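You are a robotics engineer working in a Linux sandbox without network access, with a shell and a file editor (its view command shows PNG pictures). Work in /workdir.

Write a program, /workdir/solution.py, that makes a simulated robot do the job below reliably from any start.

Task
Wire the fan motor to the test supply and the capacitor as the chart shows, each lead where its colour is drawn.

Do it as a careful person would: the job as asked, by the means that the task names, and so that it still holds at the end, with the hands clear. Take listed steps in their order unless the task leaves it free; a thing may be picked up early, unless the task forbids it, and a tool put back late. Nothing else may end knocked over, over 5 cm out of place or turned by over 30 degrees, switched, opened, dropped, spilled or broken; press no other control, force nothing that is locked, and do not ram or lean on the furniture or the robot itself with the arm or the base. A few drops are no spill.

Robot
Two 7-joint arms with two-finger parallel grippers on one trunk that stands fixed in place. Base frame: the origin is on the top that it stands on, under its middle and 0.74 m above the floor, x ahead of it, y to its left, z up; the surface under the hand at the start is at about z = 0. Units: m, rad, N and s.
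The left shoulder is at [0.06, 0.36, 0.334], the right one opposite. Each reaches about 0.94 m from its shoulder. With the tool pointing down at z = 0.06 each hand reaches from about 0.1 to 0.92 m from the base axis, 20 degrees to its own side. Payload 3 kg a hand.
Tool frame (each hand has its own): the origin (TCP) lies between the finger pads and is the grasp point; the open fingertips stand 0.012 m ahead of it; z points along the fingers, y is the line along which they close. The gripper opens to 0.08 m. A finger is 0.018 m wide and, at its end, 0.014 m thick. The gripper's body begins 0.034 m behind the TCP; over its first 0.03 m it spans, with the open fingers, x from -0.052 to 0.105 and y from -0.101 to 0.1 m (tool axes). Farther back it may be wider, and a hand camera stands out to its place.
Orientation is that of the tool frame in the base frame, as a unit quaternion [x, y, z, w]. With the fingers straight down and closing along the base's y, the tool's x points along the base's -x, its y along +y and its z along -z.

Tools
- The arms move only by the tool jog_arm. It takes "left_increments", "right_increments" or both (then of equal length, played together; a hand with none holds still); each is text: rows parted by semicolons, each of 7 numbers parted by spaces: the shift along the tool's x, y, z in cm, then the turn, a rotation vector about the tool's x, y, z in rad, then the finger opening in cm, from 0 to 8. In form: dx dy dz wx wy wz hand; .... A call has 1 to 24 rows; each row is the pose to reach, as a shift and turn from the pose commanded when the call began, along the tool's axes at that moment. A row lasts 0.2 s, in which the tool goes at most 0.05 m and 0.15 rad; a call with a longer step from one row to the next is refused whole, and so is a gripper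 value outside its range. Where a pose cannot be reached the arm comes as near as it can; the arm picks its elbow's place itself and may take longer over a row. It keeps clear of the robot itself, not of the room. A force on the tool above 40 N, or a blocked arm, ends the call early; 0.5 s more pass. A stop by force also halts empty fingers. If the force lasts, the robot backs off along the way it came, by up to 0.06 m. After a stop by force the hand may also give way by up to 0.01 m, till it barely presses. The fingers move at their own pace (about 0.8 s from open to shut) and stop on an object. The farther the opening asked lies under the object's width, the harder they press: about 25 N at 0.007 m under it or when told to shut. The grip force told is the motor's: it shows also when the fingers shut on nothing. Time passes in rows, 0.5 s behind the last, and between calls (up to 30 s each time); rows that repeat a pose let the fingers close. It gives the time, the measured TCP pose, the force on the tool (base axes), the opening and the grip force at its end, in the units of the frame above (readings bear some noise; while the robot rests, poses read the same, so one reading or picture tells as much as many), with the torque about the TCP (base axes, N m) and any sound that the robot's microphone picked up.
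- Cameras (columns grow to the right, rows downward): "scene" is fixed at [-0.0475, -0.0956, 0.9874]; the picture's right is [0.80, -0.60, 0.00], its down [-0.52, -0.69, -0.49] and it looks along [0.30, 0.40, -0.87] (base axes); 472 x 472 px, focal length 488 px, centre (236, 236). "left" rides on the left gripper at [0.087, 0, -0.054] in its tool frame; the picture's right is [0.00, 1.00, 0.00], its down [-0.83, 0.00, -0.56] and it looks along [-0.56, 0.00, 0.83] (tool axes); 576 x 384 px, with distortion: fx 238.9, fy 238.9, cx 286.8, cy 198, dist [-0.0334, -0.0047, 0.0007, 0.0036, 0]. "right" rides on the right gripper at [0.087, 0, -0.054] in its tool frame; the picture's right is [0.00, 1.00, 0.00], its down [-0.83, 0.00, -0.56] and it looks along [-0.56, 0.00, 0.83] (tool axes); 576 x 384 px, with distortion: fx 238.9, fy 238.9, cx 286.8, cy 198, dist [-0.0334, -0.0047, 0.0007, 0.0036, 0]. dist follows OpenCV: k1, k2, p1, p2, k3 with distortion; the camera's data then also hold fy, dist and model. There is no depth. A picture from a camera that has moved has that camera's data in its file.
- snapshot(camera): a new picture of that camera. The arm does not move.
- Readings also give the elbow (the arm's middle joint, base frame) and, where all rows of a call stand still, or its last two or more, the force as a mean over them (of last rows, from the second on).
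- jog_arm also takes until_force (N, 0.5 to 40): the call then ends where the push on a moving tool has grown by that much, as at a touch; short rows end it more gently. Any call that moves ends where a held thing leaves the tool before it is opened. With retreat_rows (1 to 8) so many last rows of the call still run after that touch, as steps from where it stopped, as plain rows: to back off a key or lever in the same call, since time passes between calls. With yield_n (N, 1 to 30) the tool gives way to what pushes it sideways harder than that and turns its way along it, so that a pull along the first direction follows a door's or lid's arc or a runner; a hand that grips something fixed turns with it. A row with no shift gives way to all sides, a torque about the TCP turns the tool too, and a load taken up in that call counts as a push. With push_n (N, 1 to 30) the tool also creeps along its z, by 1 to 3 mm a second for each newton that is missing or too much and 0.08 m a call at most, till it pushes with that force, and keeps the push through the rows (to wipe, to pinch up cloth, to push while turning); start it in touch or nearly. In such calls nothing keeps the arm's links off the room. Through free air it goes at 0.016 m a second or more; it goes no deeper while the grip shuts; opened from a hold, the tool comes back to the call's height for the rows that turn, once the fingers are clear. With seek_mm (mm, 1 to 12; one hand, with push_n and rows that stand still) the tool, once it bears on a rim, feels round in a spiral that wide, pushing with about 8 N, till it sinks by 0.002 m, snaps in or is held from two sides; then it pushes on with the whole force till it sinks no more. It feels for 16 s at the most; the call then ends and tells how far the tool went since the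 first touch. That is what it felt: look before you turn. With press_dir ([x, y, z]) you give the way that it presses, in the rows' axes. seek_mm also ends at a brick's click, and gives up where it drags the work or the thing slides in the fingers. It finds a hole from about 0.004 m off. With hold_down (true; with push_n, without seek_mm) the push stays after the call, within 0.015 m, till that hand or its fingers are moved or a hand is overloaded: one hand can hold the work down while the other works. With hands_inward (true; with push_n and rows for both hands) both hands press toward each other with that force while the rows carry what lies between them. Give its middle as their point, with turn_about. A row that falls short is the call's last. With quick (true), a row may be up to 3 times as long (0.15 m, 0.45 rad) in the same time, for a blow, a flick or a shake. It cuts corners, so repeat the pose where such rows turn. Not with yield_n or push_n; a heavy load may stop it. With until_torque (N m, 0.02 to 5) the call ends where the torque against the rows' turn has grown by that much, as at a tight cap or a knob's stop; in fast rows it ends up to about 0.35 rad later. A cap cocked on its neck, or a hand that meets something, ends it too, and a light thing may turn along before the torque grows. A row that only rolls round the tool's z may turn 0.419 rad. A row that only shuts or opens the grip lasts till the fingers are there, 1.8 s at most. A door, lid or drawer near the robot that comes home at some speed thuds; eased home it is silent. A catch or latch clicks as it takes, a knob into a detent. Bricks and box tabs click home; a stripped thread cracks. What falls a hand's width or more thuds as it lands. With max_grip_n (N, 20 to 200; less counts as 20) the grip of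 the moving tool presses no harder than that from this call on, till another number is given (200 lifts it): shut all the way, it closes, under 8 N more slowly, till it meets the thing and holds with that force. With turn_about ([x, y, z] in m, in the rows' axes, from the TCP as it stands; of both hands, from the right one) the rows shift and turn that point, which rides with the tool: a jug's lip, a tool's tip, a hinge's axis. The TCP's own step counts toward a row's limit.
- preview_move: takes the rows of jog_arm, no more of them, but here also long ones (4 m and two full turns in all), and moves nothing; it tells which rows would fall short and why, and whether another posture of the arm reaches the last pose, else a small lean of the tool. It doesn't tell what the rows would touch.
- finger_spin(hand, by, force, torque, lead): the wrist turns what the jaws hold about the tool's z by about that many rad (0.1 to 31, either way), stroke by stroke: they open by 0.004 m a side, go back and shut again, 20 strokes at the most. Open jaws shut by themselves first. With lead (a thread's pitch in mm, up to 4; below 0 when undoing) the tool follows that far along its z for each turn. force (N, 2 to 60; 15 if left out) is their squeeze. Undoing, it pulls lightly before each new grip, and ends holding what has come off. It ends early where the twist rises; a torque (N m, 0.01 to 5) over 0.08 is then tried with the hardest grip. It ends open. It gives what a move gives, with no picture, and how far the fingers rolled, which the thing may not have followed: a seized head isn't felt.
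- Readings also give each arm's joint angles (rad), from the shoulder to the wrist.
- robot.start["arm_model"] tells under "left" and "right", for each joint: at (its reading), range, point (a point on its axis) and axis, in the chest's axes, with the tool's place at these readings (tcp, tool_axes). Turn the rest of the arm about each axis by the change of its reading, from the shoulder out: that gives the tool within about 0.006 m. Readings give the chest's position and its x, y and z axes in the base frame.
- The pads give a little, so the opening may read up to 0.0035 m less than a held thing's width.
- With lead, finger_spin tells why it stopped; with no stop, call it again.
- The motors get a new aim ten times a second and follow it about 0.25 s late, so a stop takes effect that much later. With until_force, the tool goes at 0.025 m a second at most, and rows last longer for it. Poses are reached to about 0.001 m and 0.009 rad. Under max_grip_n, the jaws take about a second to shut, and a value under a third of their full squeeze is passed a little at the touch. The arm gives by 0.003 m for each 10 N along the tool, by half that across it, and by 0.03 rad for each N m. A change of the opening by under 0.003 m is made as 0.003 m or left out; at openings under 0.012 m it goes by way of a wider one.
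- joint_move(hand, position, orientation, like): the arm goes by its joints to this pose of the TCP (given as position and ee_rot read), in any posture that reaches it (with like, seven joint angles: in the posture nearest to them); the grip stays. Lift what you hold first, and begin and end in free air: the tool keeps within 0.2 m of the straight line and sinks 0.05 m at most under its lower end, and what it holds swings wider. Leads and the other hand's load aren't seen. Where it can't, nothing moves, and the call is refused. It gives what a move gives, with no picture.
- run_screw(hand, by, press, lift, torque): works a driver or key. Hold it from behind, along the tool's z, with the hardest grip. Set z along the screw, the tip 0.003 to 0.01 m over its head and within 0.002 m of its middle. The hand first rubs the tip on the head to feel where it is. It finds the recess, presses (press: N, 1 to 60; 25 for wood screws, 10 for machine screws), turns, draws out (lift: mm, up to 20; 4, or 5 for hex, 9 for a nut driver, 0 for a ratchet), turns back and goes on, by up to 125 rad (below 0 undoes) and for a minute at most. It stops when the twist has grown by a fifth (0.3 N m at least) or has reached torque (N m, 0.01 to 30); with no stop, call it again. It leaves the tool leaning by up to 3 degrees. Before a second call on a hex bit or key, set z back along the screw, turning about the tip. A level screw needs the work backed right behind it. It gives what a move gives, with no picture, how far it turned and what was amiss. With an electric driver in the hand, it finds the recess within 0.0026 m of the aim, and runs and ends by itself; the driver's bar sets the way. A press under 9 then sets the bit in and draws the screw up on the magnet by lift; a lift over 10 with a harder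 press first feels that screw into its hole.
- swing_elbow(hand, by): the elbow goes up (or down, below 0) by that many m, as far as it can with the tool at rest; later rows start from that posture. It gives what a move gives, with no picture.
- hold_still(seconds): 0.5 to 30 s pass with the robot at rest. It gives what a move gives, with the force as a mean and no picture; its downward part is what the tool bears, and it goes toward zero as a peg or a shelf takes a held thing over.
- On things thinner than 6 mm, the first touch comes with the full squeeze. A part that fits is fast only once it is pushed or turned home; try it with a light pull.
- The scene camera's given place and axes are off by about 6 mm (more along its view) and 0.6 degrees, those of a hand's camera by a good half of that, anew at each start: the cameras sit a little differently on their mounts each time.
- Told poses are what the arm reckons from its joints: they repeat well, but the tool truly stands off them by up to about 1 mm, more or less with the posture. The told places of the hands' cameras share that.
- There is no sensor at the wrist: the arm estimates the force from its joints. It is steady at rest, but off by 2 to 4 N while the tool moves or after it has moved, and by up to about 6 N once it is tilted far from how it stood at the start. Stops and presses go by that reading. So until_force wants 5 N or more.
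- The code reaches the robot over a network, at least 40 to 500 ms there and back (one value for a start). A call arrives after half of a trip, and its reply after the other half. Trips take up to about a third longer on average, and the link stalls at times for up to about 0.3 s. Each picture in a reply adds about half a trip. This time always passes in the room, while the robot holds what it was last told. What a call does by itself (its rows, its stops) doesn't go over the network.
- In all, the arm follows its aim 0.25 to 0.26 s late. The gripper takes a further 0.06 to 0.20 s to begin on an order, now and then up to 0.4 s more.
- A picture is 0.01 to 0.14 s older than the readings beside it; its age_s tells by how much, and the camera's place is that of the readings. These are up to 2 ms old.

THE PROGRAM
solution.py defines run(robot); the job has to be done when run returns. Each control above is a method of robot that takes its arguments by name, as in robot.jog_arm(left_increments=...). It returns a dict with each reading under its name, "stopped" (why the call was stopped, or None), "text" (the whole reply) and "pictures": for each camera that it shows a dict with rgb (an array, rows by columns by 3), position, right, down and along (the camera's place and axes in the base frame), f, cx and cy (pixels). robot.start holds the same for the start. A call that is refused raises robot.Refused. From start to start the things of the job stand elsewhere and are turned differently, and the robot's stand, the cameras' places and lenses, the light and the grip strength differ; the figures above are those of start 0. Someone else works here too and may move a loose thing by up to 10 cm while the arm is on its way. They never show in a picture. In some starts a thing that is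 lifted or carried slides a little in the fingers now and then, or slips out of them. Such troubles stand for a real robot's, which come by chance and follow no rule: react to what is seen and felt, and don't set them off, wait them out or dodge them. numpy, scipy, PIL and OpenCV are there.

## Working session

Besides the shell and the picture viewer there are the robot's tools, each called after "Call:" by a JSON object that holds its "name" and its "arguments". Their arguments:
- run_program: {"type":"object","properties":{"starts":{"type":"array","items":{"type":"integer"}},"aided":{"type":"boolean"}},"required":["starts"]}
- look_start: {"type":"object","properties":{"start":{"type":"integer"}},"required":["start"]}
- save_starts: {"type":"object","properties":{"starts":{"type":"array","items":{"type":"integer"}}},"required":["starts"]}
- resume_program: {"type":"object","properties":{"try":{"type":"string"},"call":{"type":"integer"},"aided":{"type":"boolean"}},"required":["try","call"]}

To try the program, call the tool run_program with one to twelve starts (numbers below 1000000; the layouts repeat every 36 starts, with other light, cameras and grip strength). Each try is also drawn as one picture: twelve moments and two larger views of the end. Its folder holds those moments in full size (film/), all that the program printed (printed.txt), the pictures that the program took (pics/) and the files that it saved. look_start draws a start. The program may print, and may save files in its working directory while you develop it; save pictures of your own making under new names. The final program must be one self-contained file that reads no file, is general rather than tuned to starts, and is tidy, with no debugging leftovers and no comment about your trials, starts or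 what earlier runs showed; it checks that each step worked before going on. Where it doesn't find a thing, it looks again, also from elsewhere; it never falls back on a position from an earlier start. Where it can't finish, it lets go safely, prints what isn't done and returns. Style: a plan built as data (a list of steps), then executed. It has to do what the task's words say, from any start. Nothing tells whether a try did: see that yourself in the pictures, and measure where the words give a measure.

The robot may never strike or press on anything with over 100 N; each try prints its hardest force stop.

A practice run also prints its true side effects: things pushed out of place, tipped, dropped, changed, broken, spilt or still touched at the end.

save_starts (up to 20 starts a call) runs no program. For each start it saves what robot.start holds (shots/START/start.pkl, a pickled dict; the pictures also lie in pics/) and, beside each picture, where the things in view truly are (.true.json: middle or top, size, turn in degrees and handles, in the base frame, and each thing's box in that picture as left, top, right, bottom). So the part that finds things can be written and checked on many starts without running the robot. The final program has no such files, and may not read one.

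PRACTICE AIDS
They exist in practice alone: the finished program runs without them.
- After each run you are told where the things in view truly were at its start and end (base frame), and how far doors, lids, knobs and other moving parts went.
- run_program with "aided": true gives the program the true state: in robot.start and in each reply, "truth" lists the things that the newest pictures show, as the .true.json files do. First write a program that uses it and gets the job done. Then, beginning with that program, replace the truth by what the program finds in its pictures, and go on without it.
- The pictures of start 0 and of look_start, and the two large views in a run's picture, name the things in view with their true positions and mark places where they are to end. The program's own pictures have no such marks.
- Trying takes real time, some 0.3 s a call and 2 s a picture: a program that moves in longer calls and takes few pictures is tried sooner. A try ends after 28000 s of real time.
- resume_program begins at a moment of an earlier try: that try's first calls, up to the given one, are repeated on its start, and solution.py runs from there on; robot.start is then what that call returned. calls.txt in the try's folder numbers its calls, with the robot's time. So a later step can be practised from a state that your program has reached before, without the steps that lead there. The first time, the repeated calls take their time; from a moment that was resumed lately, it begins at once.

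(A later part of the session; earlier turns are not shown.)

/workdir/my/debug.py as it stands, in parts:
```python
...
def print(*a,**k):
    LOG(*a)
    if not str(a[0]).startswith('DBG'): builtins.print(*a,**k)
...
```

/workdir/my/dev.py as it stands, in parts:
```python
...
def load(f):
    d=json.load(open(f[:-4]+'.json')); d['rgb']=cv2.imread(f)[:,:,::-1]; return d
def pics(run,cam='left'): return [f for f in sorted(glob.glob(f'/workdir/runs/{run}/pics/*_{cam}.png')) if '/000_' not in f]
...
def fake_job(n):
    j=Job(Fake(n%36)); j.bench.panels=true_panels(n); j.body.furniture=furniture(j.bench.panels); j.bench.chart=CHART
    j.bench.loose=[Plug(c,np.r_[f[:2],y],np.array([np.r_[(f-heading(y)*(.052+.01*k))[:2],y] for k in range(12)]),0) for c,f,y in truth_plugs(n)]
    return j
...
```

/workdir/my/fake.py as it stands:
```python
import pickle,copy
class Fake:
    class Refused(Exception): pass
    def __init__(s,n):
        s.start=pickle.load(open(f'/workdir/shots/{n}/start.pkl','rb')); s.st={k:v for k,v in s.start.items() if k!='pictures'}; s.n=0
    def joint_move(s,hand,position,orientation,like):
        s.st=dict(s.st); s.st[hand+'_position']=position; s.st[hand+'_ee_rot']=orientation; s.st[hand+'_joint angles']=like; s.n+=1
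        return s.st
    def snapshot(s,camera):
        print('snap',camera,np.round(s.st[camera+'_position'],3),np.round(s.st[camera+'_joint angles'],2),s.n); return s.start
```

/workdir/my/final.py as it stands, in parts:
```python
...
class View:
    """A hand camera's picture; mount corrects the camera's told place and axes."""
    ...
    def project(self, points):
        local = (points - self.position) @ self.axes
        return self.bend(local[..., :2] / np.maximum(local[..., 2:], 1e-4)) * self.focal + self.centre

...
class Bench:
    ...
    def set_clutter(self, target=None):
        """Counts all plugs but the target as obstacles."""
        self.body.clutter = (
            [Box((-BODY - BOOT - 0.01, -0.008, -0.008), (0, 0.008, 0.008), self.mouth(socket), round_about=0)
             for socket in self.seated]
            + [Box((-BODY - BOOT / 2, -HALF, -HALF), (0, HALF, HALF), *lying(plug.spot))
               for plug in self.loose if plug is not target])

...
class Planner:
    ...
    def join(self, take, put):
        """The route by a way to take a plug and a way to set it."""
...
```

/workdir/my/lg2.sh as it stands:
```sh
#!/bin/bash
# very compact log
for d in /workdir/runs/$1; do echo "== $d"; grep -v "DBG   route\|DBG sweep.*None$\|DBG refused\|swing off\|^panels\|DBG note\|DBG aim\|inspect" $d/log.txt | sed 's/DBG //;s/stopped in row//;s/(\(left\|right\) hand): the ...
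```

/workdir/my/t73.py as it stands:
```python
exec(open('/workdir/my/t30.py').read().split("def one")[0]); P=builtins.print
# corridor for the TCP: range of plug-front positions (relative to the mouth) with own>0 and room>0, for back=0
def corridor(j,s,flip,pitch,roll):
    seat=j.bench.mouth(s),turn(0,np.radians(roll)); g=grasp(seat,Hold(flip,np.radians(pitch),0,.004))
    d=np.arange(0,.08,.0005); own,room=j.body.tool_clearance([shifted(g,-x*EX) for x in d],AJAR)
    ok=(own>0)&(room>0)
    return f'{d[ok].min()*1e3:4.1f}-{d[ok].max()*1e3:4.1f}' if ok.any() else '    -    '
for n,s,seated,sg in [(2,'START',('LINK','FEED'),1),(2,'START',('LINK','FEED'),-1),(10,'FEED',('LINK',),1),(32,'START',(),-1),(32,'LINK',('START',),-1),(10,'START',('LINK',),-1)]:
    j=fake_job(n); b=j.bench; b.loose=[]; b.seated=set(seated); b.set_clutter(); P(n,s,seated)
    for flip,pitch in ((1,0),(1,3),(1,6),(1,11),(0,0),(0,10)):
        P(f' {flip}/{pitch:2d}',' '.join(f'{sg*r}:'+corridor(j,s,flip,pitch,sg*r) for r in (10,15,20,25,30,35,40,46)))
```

```bash
cd /workdir && cat my/build.py; cat src/vision.py src/leads.py src/panels.py
```

```text
import re,ast,sys
HEAD='''"""Wires the fan motor to the test supply and the capacitor as the chart shows.

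The hand cameras find the sockets, read the chart and find the loose plugs. A plan of steps then seats the plugs one by
one. Each is taken, carried on a route that lays its lead clear of the robot, and pushed in until it snaps.
"""
'''
raw=''.join(open(f'/workdir/src/{f}.py').read() for f in ('core','motion','vision','leads','panels','bench','plan','task'))
s=''.join(l for l in raw.splitlines(True) if 'DBG' not in l and 'DEBUG(' not in l)
s=HEAD+s; ast.parse(s); open('/workdir/my/final.py','w').write(s); print(len(s.splitlines()),'lines; longest',max(map(len,s.splitlines())))
if sys.argv[1:]==['dev']: open('/workdir/solution.py','w').write(HEAD+raw+open('/workdir/my/debug.py').read())
if sys.argv[1:]==['final']: open('/workdir/solution.py','w').write(s)


# ---------------------------------------------------------------- pictures

class View:
    """A hand camera's picture; mount corrects the camera's told place and axes."""

    def __init__(self, picture, mount=np.zeros(6)):
        self.rgb = np.asarray(picture["rgb"], np.float32)
        self.told_axes = Rotation.from_matrix(np.array([picture[k] for k in ("right", "down", "along")]).T).as_matrix()
        self.told_position = np.array(picture["position"], float)
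        self.focal = np.array([picture["f"], picture.get("fy", picture["f"])])
        self.centre = np.array([picture["cx"], picture["cy"]]) - 0.5
        self.lens = np.array(picture.get("dist", np.zeros(5)), float)
        self.correct(mount)

    def correct(self, mount):
        self.position = self.told_position + self.told_axes @ mount[:3]
        self.axes = self.told_axes @ Rotation.from_rotvec(mount[3:]).as_matrix()

    def bend(self, xy):
        k1, k2, p1, p2, k3 = self.lens
        x, y = xy[..., 0], xy[..., 1]
        r2 = np.minimum(x * x + y * y, 3.0)
        k = 1 + r2 * (k1 + r2 * (k2 + r2 * k3))
        return np.stack([x * k + 2 * p1 * x * y + p2 * (r2 + 2 * x * x),
                         y * k + 2 * p2 * x * y + p1 * (r2 + 2 * y * y)], -1)

    def project(self, points):
        local = (points - self.position) @ self.axes
        return self.bend(local[..., :2] / np.maximum(local[..., 2:], 1e-4)) * self.focal + self.centre

    def rays(self, pixels):
        bent = (np.asarray(pixels, float) - self.centre) / self.focal
        xy = bent.copy()
        for _ in range(10):
            xy += bent - self.bend(xy)
        return np.concatenate([xy, np.ones_like(xy[..., :1])], -1) @ self.axes.T

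    def on_plane(self, pixels, point, normal):
        rays = self.rays(pixels)
        return self.position + rays * ((point - self.position) @ normal / (rays @ normal))[..., None]

    def sample(self, image, points, outside=np.nan):
        """The image's values where the points show in it."""
        pixels = np.clip(self.project(points), -10, 5000).astype(np.float32)
        flat = pixels.reshape(-1, 2)
        flat = np.resize(flat, (len(flat) // 1000 + 1, 1000, 2))
        values = cv2.remap(image, flat, None, cv2.INTER_LINEAR, borderValue=(outside,) * 3)
        count = pixels.size // 2
        return values.reshape((-1,) + image.shape[2:])[:count].reshape(pixels.shape[:-1] + image.shape[2:])


# ---------------------------------------------------------------- sockets

RING = 0.0097
SOCKET_HEIGHT = 0.042


def circle(radius, count, normal=EX):
    angle = np.arange(count) * 2 * PI / count
    return radius * (np.cos(angle)[:, None] * np.cross(EZ, normal) + np.sin(angle)[:, None] * EZ)


def whiteness(view):
    return np.log(view.rgb[..., 0] + view.rgb[..., 1] + 12)


def fit_ring(view, guess, normal=EX, reach=0.003):
    """The middle and radius of a socket's pale ring in the plane through the guess, and how much of it shows."""
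    image = whiteness(view)
    spokes = circle(1.0, 48, normal)
    middle, radius = guess.copy(), RING
    for span in (reach, 0.0015):
        radii = radius + np.arange(-span - 0.001, span + 0.001, 0.0001)
        values = np.nan_to_num(view.sample(image, middle + spokes[:, None] * radii[:, None]), nan=9.0)
        slope = -ndimage.gaussian_filter1d(np.exp(values), 4, axis=1, order=1)[:, 10:-10]
        peak = slope.argmax(1) + 10
        rows = np.arange(len(spokes))
        clear = (values[rows, peak - 10] - values[rows, peak + 9] > 0.25) & (values.max(1) < 8)
        if clear.sum() < 12:
            return None
        design = np.c_[spokes[clear] @ np.cross(EZ, normal), spokes[clear, 2], np.ones(clear.sum())]
        found = radii[peak][clear]
        weight = np.ones(len(found))
        for scale in (0.001, 0.0007, 0.0005, 0.0003, 0.0003, 0.0003):
            fit = np.linalg.lstsq(design * weight[:, None], found * weight, rcond=None)[0]
            weight = 1 / (1 + ((design @ fit - found) / scale) ** 2)
        middle, radius = middle + fit[0] * np.cross(EZ, normal) + fit[1] * EZ, fit[2]
    return middle, radius, (np.abs(design @ fit - found) < 0.0005).sum() / len(spokes)


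def find_rings(view, low, high):
    """Pale rings with a dark hole on upright faces that look toward the robot, between two corners."""
    image = whiteness(view)
    x, y = np.meshgrid(np.arange(low[0], high[0], 0.001), np.arange(low[1], high[1], 0.001), indexing="ij")
    spots = np.stack([x, y, np.full_like(x, SOCKET_HEIGHT)], -1)
    pale = np.sort(view.sample(image, spots[:, :, None] + circle(0.65 * RING, 12)), -1)[..., 1]
    around = np.sort(view.sample(image, spots[:, :, None] + circle(1.3 * RING, 12)), -1)[..., -3]
    score = np.nan_to_num(np.minimum(pale - around, 1.5 * (pale - view.sample(image, spots))))
    score[-unit(view.position - spots)[..., 0] < 0.3] = 0
    rings = []
    for spot in spots[(score == ndimage.maximum_filter(score, 15)) & (score > 0.2)]:
        ring = fit_ring(view, spot)
        if ring and ring[2] > 0.6 and abs(ring[1] / RING - 1) < 0.2 and all(norm(ring[0] - r[0]) > 0.01 for r in rings):
            rings.append(ring)
    return rings


# ---------------------------------------------------------------- leads

COLOURS = ("red", "black", "yellow", "blue")
PIN, BODY, BOOT, HALF, CABLE = 0.018, 0.028, 0.014, 0.0065, 0.003
BENCH = np.array([[-0.1, -0.16], [0.62, 1.0]])

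# The outline of a plug's body, pin along x: points (x, y), their outward normals and their weights.
OUTLINE = np.array([(-x, s * HALF, 0, s, 1) for x in np.linspace(0.003, BODY - 0.003, 6) for s in (-1, 1)]
                   + [(0, y, 1, 0, 1.5) for y in (-0.004, 0, 0.004)]
                   + [(-BODY, y, -1, 0, 1) for y in (-0.006, 0.006)])


def ramp(value, low, high):
    return np.clip((value - low) / (high - low), 0, 1)


def on_bench(points):
    return ((points[..., :2] > BENCH[0]) & (points[..., :2] < BENCH[1])).all(-1)


def tints(view):
    """Log brightness, redness and blueness of each pixel."""
    rgb = cv2.GaussianBlur(view.rgb, (0, 0), 0.6) + 4
    return np.log(np.stack([rgb.sum(-1), rgb[..., 0] / rgb[..., 1], rgb[..., 2] / rgb[..., 1]], -1))


def colour_maps(view):
    """How much each pixel looks like each lead, judged against the bench's wood; "light" is its brightness."""
    tint = tints(view)
    pixels = np.stack(np.meshgrid(np.arange(0, tint.shape[1], 6), np.arange(0, tint.shape[0], 6)), -1)
    sparse = tint[::6, ::6]
    wood = (on_bench(view.on_plane(pixels, np.zeros(3), EZ)) & (view.rays(pixels)[..., 2] < -0.3)
            & (np.abs(sparse[..., 1] - sparse[..., 2] - 0.55) < 0.3))
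    light, red, blue = np.moveaxis(tint - np.median(sparse[wood] if wood.any() else sparse[0], 0), -1, 0)
    cold = blue - red
    coldest = np.maximum(cold, ndimage.maximum_filter(cold, 5) - 0.15)
    glare = ramp(light, 0.3, 0.7) * ramp(-blue - red, -0.05, 0.15)
    maps = {"red": ramp(red + np.minimum(blue, 0), 0.2, 0.7),
            "yellow": ramp(-blue - np.maximum(red, 0) + 0.8 * glare, 0.25, 0.9),
            "blue": ramp(cold, 0.62, 1.08),
            "black": ramp(cold, 0.08, 0.36) * ramp(coldest, 0.95, 0.7) * ramp(light, 0.6, 0.2),
            "light": light}
    return {name: image.astype(np.float32) for name, image in maps.items()}


def place(spots, points):
    """Points given in a plug's frame, for plugs that lie at spots (x, y, yaw)."""
    cos, sin = np.cos(spots[..., 2:]), np.sin(spots[..., 2:])
    x = spots[..., :1] + cos * points[:, 0] - sin * points[:, 1]
    y = spots[..., 1:2] + sin * points[:, 0] + cos * points[:, 1]
    return np.stack([x, y, np.full_like(x, HALF)], -1)


def outline_match(view, image, shapes, blur):
    """For plugs of the shapes (x, y, yaw, swelling of each side): how well a colour ends along their outlines."""
    edge = place(shapes[..., :3], OUTLINE)
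    normal = place(shapes[..., :3], OUTLINE[:, :2] + OUTLINE[:, 2:4]) - edge
    edge += normal * (shapes[..., 3:] * np.abs(OUTLINE[:, 3]))[..., None]
    facing = np.sign(np.einsum("...i,...i", normal, view.position - edge))
    edge[..., 2] -= (HALF - 0.0015 * np.abs(OUTLINE[:, 3])) * facing
    return sum(view.sample(image, edge - normal * d, 0.0) - view.sample(image, edge + normal * d, 1.0)
               for d in (blur, 2 * blur)) / 2


def pin_match(view, light, image, spots):
    """How much a bright pin, not a coloured cable, stands out before plugs at the spots."""
    points = place(spots, grid((0.006, 0.009, 0.012, 0.015), (-0.0045, -0.0012, 0, 0.0012, 0.0045)))
    bright, coloured = (view.sample(values, points, 0.0).reshape(*spots.shape[:-1], 4, 5) for values in (light, image))
    shine = np.tanh(2 * (bright[..., 1:4].mean(-1) - (bright[..., 0] + bright[..., 4]) / 2).clip(0))
    return (shine - 1.5 * ramp(coloured.mean(-1), 0.25, 0.55)).mean(-1)


def fit_plug(view, maps, colour, middle, yaws=np.arange(48) * PI / 24, reach=0.002):
    """The spot of the plug whose body lies about the middle, and how sure that is."""
    blur = max(0.001, 0.9 * norm(view.position - np.r_[middle, 0]) / view.focal[0])
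    boot = np.array([(-BODY - 0.004, 0), (-BODY - 0.008, 0), (-BODY - 0.012, 0)])

    def matches(shapes, blur):
        return (outline_match(view, maps[colour], shapes, blur),
                pin_match(view, maps["light"], maps[colour], shapes[..., :3]),
                view.sample(maps[colour], place(shapes[..., :3], boot), 0.0).mean(-1))

    def best(shapes, blur):
        shapes[:, 3] = shapes[:, 3].clip(-0.001, 0.003)  # blur, or a plug that lies on its edge, makes it look wider
        outline, pin, tail = matches(shapes, blur)
        return shapes[(np.average(outline, 1, OUTLINE[:, 4]) + 0.3 * pin + 0.3 * tail).argmax()]

    x, y, yaw = grid(np.arange(-0.009, 0.01, 0.003) + BODY / 2, np.arange(-reach, reach + 0.001, 0.002), yaws).T
    fronts = middle + x[:, None] * np.c_[np.cos(yaw), np.sin(yaw)] + y[:, None] * np.c_[-np.sin(yaw), np.cos(yaw)]
    shape = best(np.c_[fronts, yaw, np.full_like(yaw, 0.0005)], max(blur, 0.0015))
    for size in (1, 0.5, 0.5, 0.25, 0.12):
        shape = best(shape + grid(*[np.arange(-2, 3)] * 3, (-1, 0, 1)) * [0.0012, 0.0012, 0.06, 0.0015] * size, blur)
    spot, (outline, pin, tail) = shape[:3], matches(shape, blur)
    sides = min(outline[OUTLINE[:, 3] == side].mean() for side in (-1, 1))
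    slant = (view.position - middle_of(spot)) @ heading(spot[2]) / (view.position[2] - HALF)
    # The shaded end face shows little colour, so the body seems to end early.
    spot = spot + heading(spot[2]) * (0.0012 + 0.003 * np.clip(slant, -1, 0.7))
    return spot, 0.5 * sides + 0.25 * (outline[OUTLINE[:, 2] == 1].mean() + pin + tail) - 0.1


def find_plugs(view, maps, colour, hidden, least=0.5):
    """The spots (x, y, yaw) of the plugs of a colour that lie on the bench, surest first."""
    x, y = np.meshgrid(np.arange(*BENCH[:, 0], 0.002), np.arange(*BENCH[:, 1], 0.002), indexing="ij")
    points = np.stack([x, y, np.full_like(x, HALF)], -1)
    image = (view.sample(maps[colour], points, 0.0) * (unit(view.position - points)[..., 2] > 0.58)).astype(np.float32)
    thick = cv2.GaussianBlur(image, (0, 0), 2) - 0.7 * cv2.GaussianBlur(image, (0, 0), 7)
    peaks = np.argwhere((thick == ndimage.maximum_filter(thick, 9)) & (thick > 0.15))
    peaks = sorted(peaks[~hidden(points[peaks[:, 0], peaks[:, 1]])], key=lambda peak: -thick[tuple(peak)])
    plugs = []
    fits = [fit_plug(view, maps, colour, points[i, j, :2]) for i, j in peaks[:12]]
    for spot, sure in sorted(fits, key=lambda fit: -fit[1]):
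        if sure > least and all(norm(middle_of(spot) - middle_of(known)) > 0.012 for known, _ in plugs):
            plugs.append((spot, sure))
    return plugs


def middle_of(spot):
    return place(spot, np.array([(-BODY / 2, 0)]))[0]


def cable_match(view, image, spots):
    """How well a cable shows at the spots (x, y, yaw), running along their yaw."""
    points = place(spots, grid((-0.004, 0, 0.004), (-0.006, 0, 0.006))) - (HALF - CABLE) * EZ
    values = view.sample(image, points, 0.0).reshape(spots.shape[:-1] + (3, 3))
    return (values[..., 1] - (values[..., 0] + values[..., 2]) / 2).mean(-1)


def trace_cable(view, image, spot):
    """Spots a centimetre apart along the cable that leaves a plug, as far as it shows; they point to the plug."""
    trails = np.r_[place(spot, np.array([(-BODY - BOOT, 0)]))[0, :2], spot[2]][None, None]
    scores, bends = np.zeros((1, 1)), np.linspace(-0.45, 0.45, 13)
    for _ in range(28):
        last = np.repeat(trails[:, -1], len(bends), 0)
        bend = np.tile(bends, len(trails))
        way = last[:, 2] + bend / 2
        steps = last + np.c_[-0.01 * np.cos(way), -0.01 * np.sin(way), bend]
        total = np.repeat(scores[:, -1], len(bends)) + cable_match(view, image, steps) - 0.09 - 0.6 * bend ** 2
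        order = np.argsort(-total)
        cells = np.round(steps[order] / [0.0012, 0.0012, 0.1])
        kept = order[np.sort(np.unique(cells, axis=0, return_index=True)[1])[:60]]
        trails = np.concatenate([trails[kept // len(bends)], steps[kept, None]], 1)
        scores = np.c_[scores[kept // len(bends)], total[kept]]
    best, end = np.unravel_index(scores.argmax(), scores.shape)
    return trails[best, 1:end + 1]


def fit_cable(view, image, spot):
    """The spot on a cable that is nearest to the given one, and how sure that is."""
    side, bend = grid(np.arange(-0.02, 0.021, 0.001), np.arange(-0.5, 0.51, 0.05)).T
    spots = spot + np.c_[-side * np.sin(spot[2]), side * np.cos(spot[2]), bend]
    along = np.c_[np.cos(spots[:, 2]), np.sin(spots[:, 2]), 0 * side]
    match = np.mean([cable_match(view, image, spots + along * step) for step in (-0.012, 0, 0.012)], 0)
    best = (match - 8 * np.abs(side) - 0.1 * np.abs(bend)).argmax()
    return spots[best], 1.5 * match[best]


# ---------------------------------------------------------------- the three panels

# The sockets from left to right, as the chart draws them too: name, panel and offset from the panel's middle.
SUPPLY, MOTOR, CAPACITOR = range(3)
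SOCKETS = (("LIVE", SUPPLY, 0.02), ("NEUTRAL", SUPPLY, -0.02),
           ("COMMON", MOTOR, 0.06), ("MAIN", MOTOR, 0.02), ("LINK", MOTOR, -0.02), ("START", MOTOR, -0.06),
           ("FEED", CAPACITOR, 0.02), ("OUT", CAPACITOR, -0.02))
NAMES = [name for name, _, _ in SOCKETS]
PANEL, ALONG = (np.array([socket[k] for socket in SOCKETS]) for k in (1, 2))
PANEL_OF = {name: panel for name, panel, _ in SOCKETS}
PANEL_GAPS = np.array([0.155, 0.0, -0.265])
PAD_CORNER = np.array([0.009, 0.0087, -0.0058])


def socket_places(panels):
    """The mouths of the sockets, from the (x, y) of the panels' faces."""
    return np.c_[panels[PANEL, 0], panels[PANEL, 1] + ALONG, np.full(len(PANEL), SOCKET_HEIGHT)]


def match_panels(rings):
    """Rough places of the panels that explain most rings, and how many sockets were seen."""
    pattern = socket_places(np.c_[np.zeros(3), PANEL_GAPS])[:, :2]
    shifts = (rings[:, None, :2] - pattern).reshape(-1, 2)
    near = norm(shifts[:, None, None] + pattern[:, None] - rings[:, :2]) < 0.015
    best = (near.any(2).sum(1) + 0.01 * near.sum((1, 2))).argmax()
    sockets, seen = np.nonzero(near[best])
    return (rings[seen, :2] - pattern[sockets]).mean(0) + np.c_[np.zeros(3), PANEL_GAPS], len(set(sockets))


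def sight_sockets(view, panels):
    """The sockets whose rings show clearly near their expected places, as (number, pixel)."""
    sightings = []
    for number, mouth in enumerate(socket_places(panels)):
        if unit(mouth - view.position)[0] > 0.3 and norm(mouth - view.position) < 0.45:
            ring = fit_ring(view, mouth, reach=0.004)
            ring = ring and fit_ring(view, ring[0])
            if ring and ring[2] > 0.75 and abs(ring[1] / RING - 1) < 0.15:
                sightings.append((number, view.project(ring[0])))
    return sightings


def sight_pads(view, position, axes, opening):
    """The corners where the dark pads meet the white fingers, as (point, pixel)."""
    image, sightings = whiteness(view), []
    for side in (-1, 1):
        corner = (PAD_CORNER + EY * opening / 2) * [1, side, 1]
        edges = np.r_[np.linspace(0.002, 0.015, 8)[:, None] * EZ, np.linspace(0.002, 0.012, 8)[:, None] * -EX]
        spot, across = corner, EY * side * 0.0007
        for step in (0.0005, 0.0001):
            spots = spot + grid(np.arange(-26, 27), np.arange(-26, 27), [0]) * step
            points = spots[:, None] + edges
            rise = (view.sample(image, position + (points + across) @ axes.T, 0.0)
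                    - view.sample(image, position + (points - across) @ axes.T, 9.0))
            score = np.sqrt(np.maximum(rise, 0)).reshape(-1, 2, 8).mean(2).prod(1)
            spot = spots[score.argmax()]
        if score.max() > 0.3:
            sightings.append((position + axes @ corner, view.project(position + axes @ spot)))
    return sightings


def adjust(sightings, panels):
    """The panels' places and the cameras' mounts that best explain sightings (hand, view, socket or point, pixel)."""
    def misses(values):
        mounts, places = dict(zip(HANDS, values[:12].reshape(2, 6))), values[12:].reshape(3, 2)
        mouths, out = socket_places(places), []
        for hand, view, seen, pixel in sightings:
            view.correct(mounts[hand])
            point = seen if np.ndim(seen) else mouths[seen]
            out.append((view.project(point) - pixel) / (0.1 + 0.06 / norm(point - view.position)))
        return np.concatenate(out + [values[:12] / np.tile([0.0035] * 3 + [0.006] * 3, 2),
                                     (places - panels).ravel() / 0.03])

    values = least_squares(misses, np.r_[np.zeros(12), panels.ravel()], loss="soft_l1", x_scale=0.003).x
    return values[12:].reshape(3, 2), dict(zip(HANDS, values[:12].reshape(2, 6)))


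def easel_frame(panels):
    """The middle of the chart's lower edge, and its axes: x up the sheet, y to the left."""
    return np.r_[panels[MOTOR] + [0.151, -0.05], 0.14], turn(1, -np.radians(68))


def furniture(panels):
    """The fixed things round the panels, as obstacles."""
    supply, motor, capacitor = np.c_[panels, np.zeros(3)]
    return [Box((0, -0.055, 0), (0.078, 0.055, 0.126), supply), Box((0, -0.055, 0), (0.14, 0.055, 0.004), supply),
            Box((0, -0.085, 0), (0.028, 0.085, 0.086), motor), Box((0, -0.085, 0), (0.14, 0.085, 0.004), motor),
            Box((0.04, -0.025, 0.04), (0.13, 0.064, 0.13), motor, round_about=1),
            Box((0.05, -0.025, 0), (0.12, 0.064, 0.06), motor), Box((0.08, -0.08, 0.08), (0.09, 0, 0.09), motor),
            Box((0, -0.049, 0), (0.028, 0.049, 0.086), capacitor), Box((0, -0.049, 0), (0.14, 0.049, 0.004), capacitor),
            Box((0.029, -0.024, 0), (0.077, 0.024, 0.135), capacitor, round_about=2),
            Box((0, -0.22, -0.02), (0.3, 0.22, 0), *easel_frame(panels)),
            Box((0.18, -0.225, 0), (0.33, -0.195, 0.15), motor), Box((0.18, 0.115, 0), (0.33, 0.145, 0.15), motor),
            Box((-2, 0.53, 0), (2, 1, 2), motor), Box((-0.09, -1.3, 0), (0.6, -0.62, 0.15), motor),
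            Box((0.14, -1.3, 0), (0.6, -0.59, 0.27), motor)]


def read_chart(view, panels):
    """The colour that the chart draws at each socket, or None if its row of dots is not all seen."""
    origin, axes = easel_frame(panels)
    up, left = np.meshgrid(np.arange(0.01, 0.28, 0.001), np.arange(0.21, -0.21, -0.001), indexing="ij")
    tint = view.sample(tints(view), origin + np.stack([up, left, 0 * up], -1) @ axes.T)
    light, red, blue = np.moveaxis(np.nan_to_num(tint - np.nanmedian(tint, (0, 1))), -1, 0)
    inks = {"red": red > 0.55, "yellow": (blue < -0.55) & (red < 0.45), "blue": blue - red > 0.6,
            "black": (light < -0.65) & (np.abs(red) < 0.25) & (np.abs(blue) < 0.25)}
    dots = []
    for colour, ink in inks.items():
        depth = ndimage.distance_transform_edt(ink)
        labels, count = ndimage.label(depth > 4.5)
        dots += [(*ndimage.center_of_mass(labels == i), colour)
                 for i in range(1, count + 1) if depth[labels == i].max() < 11]
    for level, _, _ in dots:
        row = [colour for height, _, colour in sorted(dots, key=lambda dot: dot[1]) if abs(height - level) < 7]
        if sorted(row) == sorted(COLOURS * 2):
            return dict(zip(NAMES, row))
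    return None
```

```bash
cd /workdir && export OMP_NUM_THREADS=1 && cat > my/t74.py <<'E'
exec(open('/workdir/my/t73.py').read().split("for n,s,seated")[0])
for n,s,seated,sg in [(10,'FEED',(),1),(10,'FEED',('OUT',),1),(10,'OUT',('FEED',),1),(10,'START',('LINK',),-1),(10,'START',(),-1),(10,'LINK',('START',),-1),(32,'START',(),-1),(32,'LINK',('START',),-1),(32,'FEED',(),1)]:
    j=fake_job(n); b=j.bench; b.loose=[]; b.seated=set(seated); b.set_clutter(); P(n,s,seated)
    for flip,pitch in ((1,0),(1,6),(1,11),(1,20),(0,0),(0,10),(0,20)):
        P(f' {flip}/{pitch:2d}',' '.join(f'{sg*r}:'+corridor(j,s,flip,pitch,sg*r) for r in (10,20,30,40,46,50)))
E
python my/t74.py; bash my/lg2.sh 049_start46 100 | cut -c1-600 | head -30
```

```text
10 FEED ()
 1/ 0 10:    -     20:    -     30:    -     40:    -     46:    -     50:    -    
 1/ 6 10:    -     20:    -     30:    -     40:    -     46:17.5-21.0 50:    -    
 1/11 10:    -     20:    -     30:    -     40:    -     46:10.0-26.0 50:    -    
 1/20 10:    -     20:    -     30:    -     40: 6.5- 6.5 46: 6.5-14.0 50:    -    
 0/ 0 10:    -     20:    -     30:    -     40:    -     46:    -     50:    -    
 0/10 10:    -     20:    -     30:    -     40:    -     46:    -     50:    -    
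 0/20 10:    -     20:    -     30:    -     40:    -     46:    -     50:    -    
10 FEED ('OUT',)
 1/ 0 10:    -     20:    -     30:    -     40:    -     46:    -     50:    -    
 1/ 6 10:    -     20:    -     30:    -     40:    -     46:    -     50:    -    
 1/11 10:    -     20:    -     30:    -     40:    -     46:    -     50:    -    
 1/20 10:    -     20:    -     30:    -     40:    -     46:    -     50:    -    
 0/ 0 10:    -     20:    -     30:    -     40:    -     46:    -     50:    -    
 0/10 10:    -     20:    -     30:    -     40:    -     46:    -     50:    -    
 0/20 10:    -     20:    -     30:    -     40:    -     46:    -     50:    -    
10 OUT ('FEED',)
 1/ 0 10:    -     20:19.5-36.0 30:19.5-44.0 40:19.0-53.5 46:19.0-62.0 50:    -    
 1/ 6 10:    -     20:14.0-29.0 30:14.0-37.0 40:14.0-48.0 46:14.0-56.5 50:    -    
 1/11 10:    -     20: 9.5-21.5 30: 9.5-30.5 40: 9.5-43.5 46: 9.0-52.0 50:    -    
 1/20 10:    -     20:    -     30: 6.5-19.0 40: 6.5-32.5 46: 6.5-42.5 50:    -    
 0/ 0 10:19.0-30.0 20:19.5-36.0 30:19.5-44.0 40:19.5-53.5 46:19.5-62.0 50:    -    
 0/10 10: 9.0-14.0 20:10.5-23.0 30:10.5-32.0 40:10.5-44.5 46:10.0-52.5 50:    -    
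 0/20 10:    -     20:    -     30: 6.5-19.0 40: 6.5-32.5 46: 6.5-42.5 50:    -    
10 START ('LINK',)
 1/ 0 -10:20.5-41.5 -20:    -     -30:    -     -40:    -     -46:    -     -50:    -    
 1/ 6 -10:14.0-34.0 -20:    -     -30:58.5-59.0 -40:59.5-79.5 -46:    -     -50:    -    
 1/11 -10: 9.5-25.5 -20:36.5-38.5 -30:    -     -40:58.0-75.0 -46:58.0-79.5 -50:    -    
 1/20 -10: 6.5- 7.5 -20:10.0-27.5 -30:    -     -40:54.0-65.0 -46:54.0-79.5 -50:    -    
 0/ 0 -10:20.5-41.5 -20:    -     -30:60.5-64.0 -40:63.0-79.5 -46:63.0-79.5 -50:    -    
 0/10 -10:10.5-27.5 -20:10.5-39.5 -30:    -     -40:58.0-76.0 -46:58.5-79.5 -50:    -    
 0/20 -10: 6.5- 7.5 -20: 6.5-27.5 -30:    -     -40:54.0-65.0 -46:54.0-79.5 -50:    -    
10 START ()
 1/ 0 -10:20.5-41.5 -20:    -     -30:    -     -40:    -     -46:    -     -50:    -    
 1/ 6 -10:14.0-34.0 -20:    -     -30:51.0-59.0 -40:56.5-79.5 -46:    -     -50:    -    
 1/11 -10: 9.5-25.5 -20:36.5-38.5 -30:41.0-54.0 -40:45.0-75.0 -46:48.5-79.5 -50:    -    
 1/20 -10: 6.5- 7.5 -20:10.0-27.5 -30:19.5-42.5 -40:26.5-65.0 -46:29.5-79.5 -50:    -    
 0/ 0 -10:20.5-41.5 -20:51.0-51.5 -30:52.0-64.0 -40:52.0-79.5 -46:52.0-79.5 -50:    -    
 0/10 -10:10.5-27.5 -20:10.5-39.5 -30:25.5-55.0 -40:41.5-76.0 -46:41.5-79.5 -50:    -    
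 0/20 -10: 6.5- 7.5 -20: 6.5-27.5 -30: 6.5-42.5 -40:29.5-65.0 -46:29.5-79.5 -50:    -    
10 LINK ('START',)
 1/ 0 -10:59.0-79.5 -20:61.5-79.5 -30:65.0-65.5 -40:    -     -46:    -     -50:    -    
 1/ 6 -10:45.0-72.0 -20:47.5-79.5 -30:51.0-79.5 -40:56.5-79.5 -46:    -     -50:    -    
 1/11 -10:32.0-65.5 -20:36.5-79.5 -30:41.0-79.5 -40:45.0-79.5 -46:48.5-79.5 -50:    -    
 1/20 -10: 6.5-54.0 -20:10.0-79.5 -30:19.5-79.5 -40:26.5-79.5 -46:29.5-79.5 -50:    -    
 0/ 0 -10:20.5-79.5 -20:51.0-79.5 -30:52.0-79.5 -40:52.0-79.5 -46:52.0-79.5 -50:    -    
 0/10 -10:10.5-67.0 -20:10.5-79.5 -30:25.5-79.5 -40:41.5-79.5 -46:41.5-79.5 -50:    -    
 0/20 -10: 6.5-54.0 -20: 6.5-79.5 -30: 6.5-79.5 -40:29.5-79.5 -46:29.5-79.5 -50:    -    
32 START ()
 1/ 0 -10:20.5-24.5 -20:    -     -30:    -     -40:    -     -46:    -     -50:    -    
 1/ 6 -10:14.0-15.0 -20:    -     -30:    -     -40:    -     -46:    -     -50:    -    
 1/11 -10:    -     -20:    -     -30:    -     -40:    -     -46:    -     -50:    -    
 1/20 -10:    -     -20:    -     -30:    -     -40:    -     -46:    -     -50:    -    
 0/ 0 -10:    -     -20:    -     -30:    -     -40:    -     -46:    -     -50:    -    
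 0/10 -10:    -     -20:    -     -30:    -     -40:    -     -46:    -     -50:    -    
 0/20 -10:    -     -20:    -     -30:    -     -40:    -     -46:    -     -50:    -    
32 LINK ('START',)
 1/ 0 -10:    -     -20:    -     -30:    -     -40:    -     -46:    -     -50:    -    
 1/ 6 -10:    -     -20:    -     -30:    -     -40:56.5-65.5 -46:    -     -50:    -    
 1/11 -10:    -     -20:    -     -30:41.0-44.0 -40:45.0-60.5 -46:48.5-75.0 -50:    -    
 1/20 -10:    -     -20:10.0-18.0 -30:19.5-32.0 -40:26.5-51.5 -46:29.5-64.5 -50:    -    
 0/ 0 -10:20.5-36.5 -20:    -     -30:52.0-55.0 -40:52.0-70.5 -46:52.0-79.5 -50:    -    
 0/10 -10:10.5-21.5 -20:10.5-32.5 -30:25.5-45.5 -40:41.5-61.5 -46:41.5-76.0 -50:    -    
 0/20 -10:    -     -20: 6.5-18.0 -30: 6.5-32.0 -40:29.5-51.5 -46:29.5-64.5 -50:    -    
32 FEED ()
 1/ 0 10:    -     20:    -     30:    -     40:    -     46:    -     50:    -    
 1/ 6 10:    -     20:    -     30:    -     40:56.5-56.5 46:17.5-21.0 50:    -    
 1/11 10:    -     20:    -     30:    -     40:43.5-52.0 46:10.0-63.0 50:    -    
 1/20 10:    -     20:    -     30:    -     40: 6.5-43.0 46: 6.5-53.5 50:    -    
 0/ 0 10:23.0-34.0 20:    -     30:    -     40:52.0-62.0 46:52.0-73.5 50:    -    
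 0/10 10:12.0-17.5 20:10.5-28.5 30:25.5-38.5 40:41.5-53.0 46:41.5-64.0 50:    -    
 0/20 10:    -     20: 6.5-11.5 30: 6.5-25.5 40:29.5-43.0 46:29.5-53.5 50:    -    
== /workdir/runs/049_start46

there is no way to take the yellow lead to LINK
there is no way to take the yellow lead to LINK
there is no way to take the yellow lead to LINK
there is no way to take the yellow lead to LINK
there is no way to take the yellow lead to LINK
there is no way to take the yellow lead to LINK
there is no way to take the yellow lead to LINK
there is no way to take the yellow lead to LINK
GO yellow(0.152,0.225,75) r1/11 S cost 20.2 t 320 snap 15
the plug did not snap into FEED
GO yellow(0.161,0.233,57) r0/20 skew -> (0.120,0.160,45) cost 16.1 t 398 snap 17
GO yellow(0.133,0.176,50) r1/11 skew S cost 28.8 t 445 snap 20 |p12 [ 5.1 -0.5 0. ] [-2 0 0] sunk11.0 
the plug did not snap into FEED
GO yellow(0.135,0.178,72) r1/11 S cost 36.5 t 523 snap 22
the plug did not snap into FEED
GO yellow(0.150,0.187,47) r1/11 skew S cost 46.7 t 590 snap 24
the plug did not snap into FEED
GO yellow(0.152,0.187,69) r1/11 skew S cost 56.3 t 651 snap 26
the plug did not snap into FEED |no hand can get at FEED
there is no way to take the blue lead to START
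there is no way to take the blue lead to START
there is no way to take the blue lead to START
there is no way to take the blue lead to START
there is no way to take the blue lead to START
there is no way to take the blue lead to START
there is no way to take the blue lead to START
there is no way to take the blue lead to START
GO blue(0.250,0.141,93) r1/11 S cost 7.7 t 980 snap 37
```

```bash
cd /workdir && export OMP_NUM_THREADS=1 && cat my/tri.py | head -30; cat my/debug.py; cat my/e_head.py; ls my/r*.py | tr '\n' ' '; python - <<'E'
exec(open('/workdir/my/dev.py').read())
T=np.array([.2,.26,.03])
for run in ('056_start150','056_start144'):
  for cam in ('left','right'):
    for f in pics(run,cam):
        v=View(load(f)); p=v.project(T[None])[0]; d=(T-v.position)
        if d@v.axes[:,2]>0 and 30<p[0]<546 and 20<p[1]<330: print(f[-25:],v.position.round(2),p.round(0))
E
```

```text
exec(open('/workdir/my/dev.py').read())
def views(run,ns):
    r=glob.glob('/workdir/runs/'+run+'*')[0]; out=[]
    for n in ns:
        s=pickle.load(open(f'{r}/snap{int(n):02d}.pkl','rb')); out.append((View(s['pic'],s['mounts'][s['hand']]),s))
    return out
if __name__=='__main__':
    V=views(sys.argv[1],sys.argv[2:])
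    P=grid(np.arange(.1,.3,.0015),np.arange(.2,.48,.0015),np.arange(0,.13,.0015))
    for c in ('yellow','blue'):
        m=np.min([v.sample(cv2.dilate(colour_maps(v)[c],np.ones((3,3))),P,0.0) for v,_ in V],0)
        Q=P[m>.6]; print(c,len(Q))
        for y in np.arange(.2,.48,.012):
            q=Q[np.abs(Q[:,1]-y)<.004]
            if len(q): mm=np.median(q,0); print(mm.round(3),'r',np.hypot(q[:,0]-.06,q[:,1]-.36).mean().round(3),q.std(0).round(3)[[0,2]])
import json,builtins
_log=open('log.txt','w')
def LOG(*a): builtins.print(*a,file=_log,flush=True)
def print(*a,**k):
    LOG(*a)
    if not str(a[0]).startswith('DBG'): builtins.print(*a,**k)
def DEBUG(job,tag):
    b=job.body; be=job.bench
    if isinstance(tag,tuple): job.home=tag; return
    if tag.startswith('press'):
        h=job.held.take.hand; s=b.state
        LOG('DBG p'+tag[5:],((b.pose(h)[0]-job.home[0])*1000).round(1),'SNAP'*b.snapped+str(np.round(s[h+'_ft_force']).astype(int)),*(['sunk%.1f'%(1000*s.get(f'the {h} tool went since the first touch',[0])[0]),'MISS' if not s['stopped'] else '' if 'sank' in s['stopped'] or b.snapped else s['stopped'][28:110]] if tag=='press12' else [(s['stopped'] or '')[28:60]]))
    if tag=='survey':
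        LOG('panels',be.panels.round(4).tolist(),'mounts',{h:(m*1000).round(1).tolist() for h,m in be.mounts.items()},'t',b.state['time_s'],''.join(c[0] for c in be.chart.values()))
        json.dump({'panels':be.panels.tolist(),'mounts':{h:m.tolist() for h,m in be.mounts.items()}},open('cal.json','w'))
    if tag in('grip','before') and 'truth' in b.robot.start:
        hand,colour,hold=job.held.take.hand,job.held.take.plug.colour,job.held.take.hold
        r=b.robot.snapshot(camera=hand); p,a=b.pose(hand); p0,a0=grasp((np.zeros(3),np.eye(3)),hold); F=a@a0.T; o=p-F@p0
        T=[t for t in r['truth'] if t['name']==colour+' plug']
        if T:
            t=min(T,key=lambda t:norm(np.array(t['centre'])-p))
            LOG('  ',tag,'inhand',((np.array(t['centre'])-o)@F*1000+[12,0,0]).round(1),'tilt',t.get('tilt'),'w',b.width(hand),*(['F',np.round(b.state[hand+'_ft_force']).astype(int)] if tag=='before' else []),'t',b.state['time_s'])
        else: LOG('  ',tag,'no truth')
    if tag=='end': LOG('end',b.state['time_s'],sorted(be.seated))
import pickle
_pic=Bench.picture; _count=[0]
def _picture(self,hand):
    r=self.body.robot.snapshot(camera=hand); _count[0]+=1
    if self.panels is not None:
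        pickle.dump(dict(hand=hand,pic=r['pictures'][hand],truth=r.get('truth'),state={k:v for k,v in self.body.state.items() if k not in('pictures','truth')},seated=set(self.seated),loose=[tuple(p) for p in self.loose],taken=self.taken,mounts=self.mounts,panels=self.panels,resting=self.body.resting),open(f'snap{_count[0]:02d}.pkl','wb'))
    return View(r['pictures'][hand],self.mounts[hand])
Bench.picture=_picture
_note=Bench.note
def _n(self,hand,view,least=0.65):
    o=_note(self,hand,view,least); LOG('DBG note',_count[0],' '.join(f'{p.colour[:3]}({p.spot[0]:.3f},{p.spot[1]:.3f},{np.degrees(wrap(p.spot[2])):.0f}){len(p.cable)}' for p in self.loose if p.seen==self.taken)); return o
Bench.note=_n
_take=Job.take
def _t(self,route):
    w=route.take; h=w.hold; p=route.put.plug; f=lambda s:f'({s[0]:.3f},{s[1]:.3f},{np.degrees(wrap(s[2])):.0f})'
    LOG(f"GO {w.plug.colour}{f(w.plug.spot)} {w.hand[0]}{h.flip}/{np.degrees(h.pitch):.0f}"+('' if p else f"/{np.degrees(Rotation.from_matrix(held_frame(route.put.poses[-1],h)[1]).as_rotvec()[0]):.0f}/{h.back*1000:.0f}"),'cable%.0f'%(100*np.hypot(*h.site[:2])) if h.site else 'skew' if w.opening==WIDE else '','->',f(p.spot) if p else 'socket',f"cost {route.cost:.1f} t {self.body.state['time_s']:.0f} snap {_count[0]}")
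    return _take(self,route)
Job.take=_t
PATIENCE=3000
for f in ('src/core','src/motion','src/vision','src/leads','src/panels','src/bench','src/plan','src/task','my/debug'): exec(compile(open(f'/workdir/{f}.py').read(),f,'exec'))
def setup(robot,n,run):
    import json
    st=pickle.load(open(f'/workdir/shots/{n}/start.pkl','rb'))
    for k in ('arm_model','pictures'):
        if not robot.start.get(k): robot.start[k]=st[k]
    job=Job(robot); b,be=job.body,job.bench
    cal=json.load(open(f'/workdir/runs/{run}/cal.json'))
    be.panels=np.array(cal['panels']); be.mounts={h:np.array(m) for h,m in cal['mounts'].items()}; b.furniture=furniture(be.panels)
    be.chart=dict(LIVE='red',MAIN='red',NEUTRAL='black',COMMON='black',LINK='yellow',FEED='yellow',START='blue',OUT='blue')
    b.opening={h:b.width(h) for h in HANDS}
    return job,b,be
def leads(robot,hand,tag=''):
    for t in robot.snapshot(camera=hand)['truth']:
        if 'lead' in t['name'] and t['name'][0] in 'yb' and 'black' not in t['name'] and t['top_z']>.02: print(tag,t['name'][:3],t['centre'],'minx',min(t['corners']),'top',t['top_z'])
my/r1.py my/r10.py my/r11.py my/r12.py my/r13.py my/r14.py my/r15.py my/r16.py my/r17.py my/r18.py my/r19.py my/r2.py my/r20.py my/r21.py my/r3.py my/r4.py my/r5.py my/r6.py my/r7.py my/r8.py my/r9.py my/rod.py tart150/pics/007_left.png [0.05 0.68 0.18] [ 84. 225.]
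tart150/pics/012_left.png [0.06 0.6  0.15] [ 68. 140.]
tart150/pics/024_left.png [0.11 0.11 0.2 ] [319. 230.]
tart150/pics/032_left.png [0.08 0.13 0.19] [285. 107.]
tart150/pics/042_left.png [0.2  0.09 0.2 ] [540.  93.]
tart150/pics/052_left.png [0.21 0.18 0.17] [328.  81.]
tart150/pics/105_left.png [0.29 0.09 0.2 ] [381. 287.]
tart150/pics/181_left.png [0.29 0.09 0.2 ] [382. 286.]
tart150/pics/221_left.png [0.16 0.79 0.09] [403. 303.]
tart150/pics/352_left.png [0.05 0.68 0.18] [ 83. 225.]
tart150/pics/369_left.png [0.11 0.13 0.2 ] [327. 214.]
tart144/pics/007_left.png [0.05 0.68 0.18] [ 83. 226.]
tart144/pics/014_left.png [0.06 0.6  0.15] [ 75. 275.]
tart144/pics/023_left.png [0.11 0.11 0.2 ] [321. 230.]
tart144/pics/031_left.png [0.08 0.13 0.19] [286. 107.]
tart144/pics/040_left.png [0.2  0.09 0.2 ] [540.  92.]
tart144/pics/073_left.png [0.2  0.09 0.2 ] [285. 287.]
tart144/pics/122_left.png [0.29 0.09 0.2 ] [381. 287.]
tart144/pics/219_left.png [0.29 0.09 0.2 ] [382. 288.]
tart144/pics/392_left.png [0.05 0.68 0.18] [ 84. 224.]
tart144/pics/403_left.png [0.11 0.13 0.2 ] [328. 215.]
```

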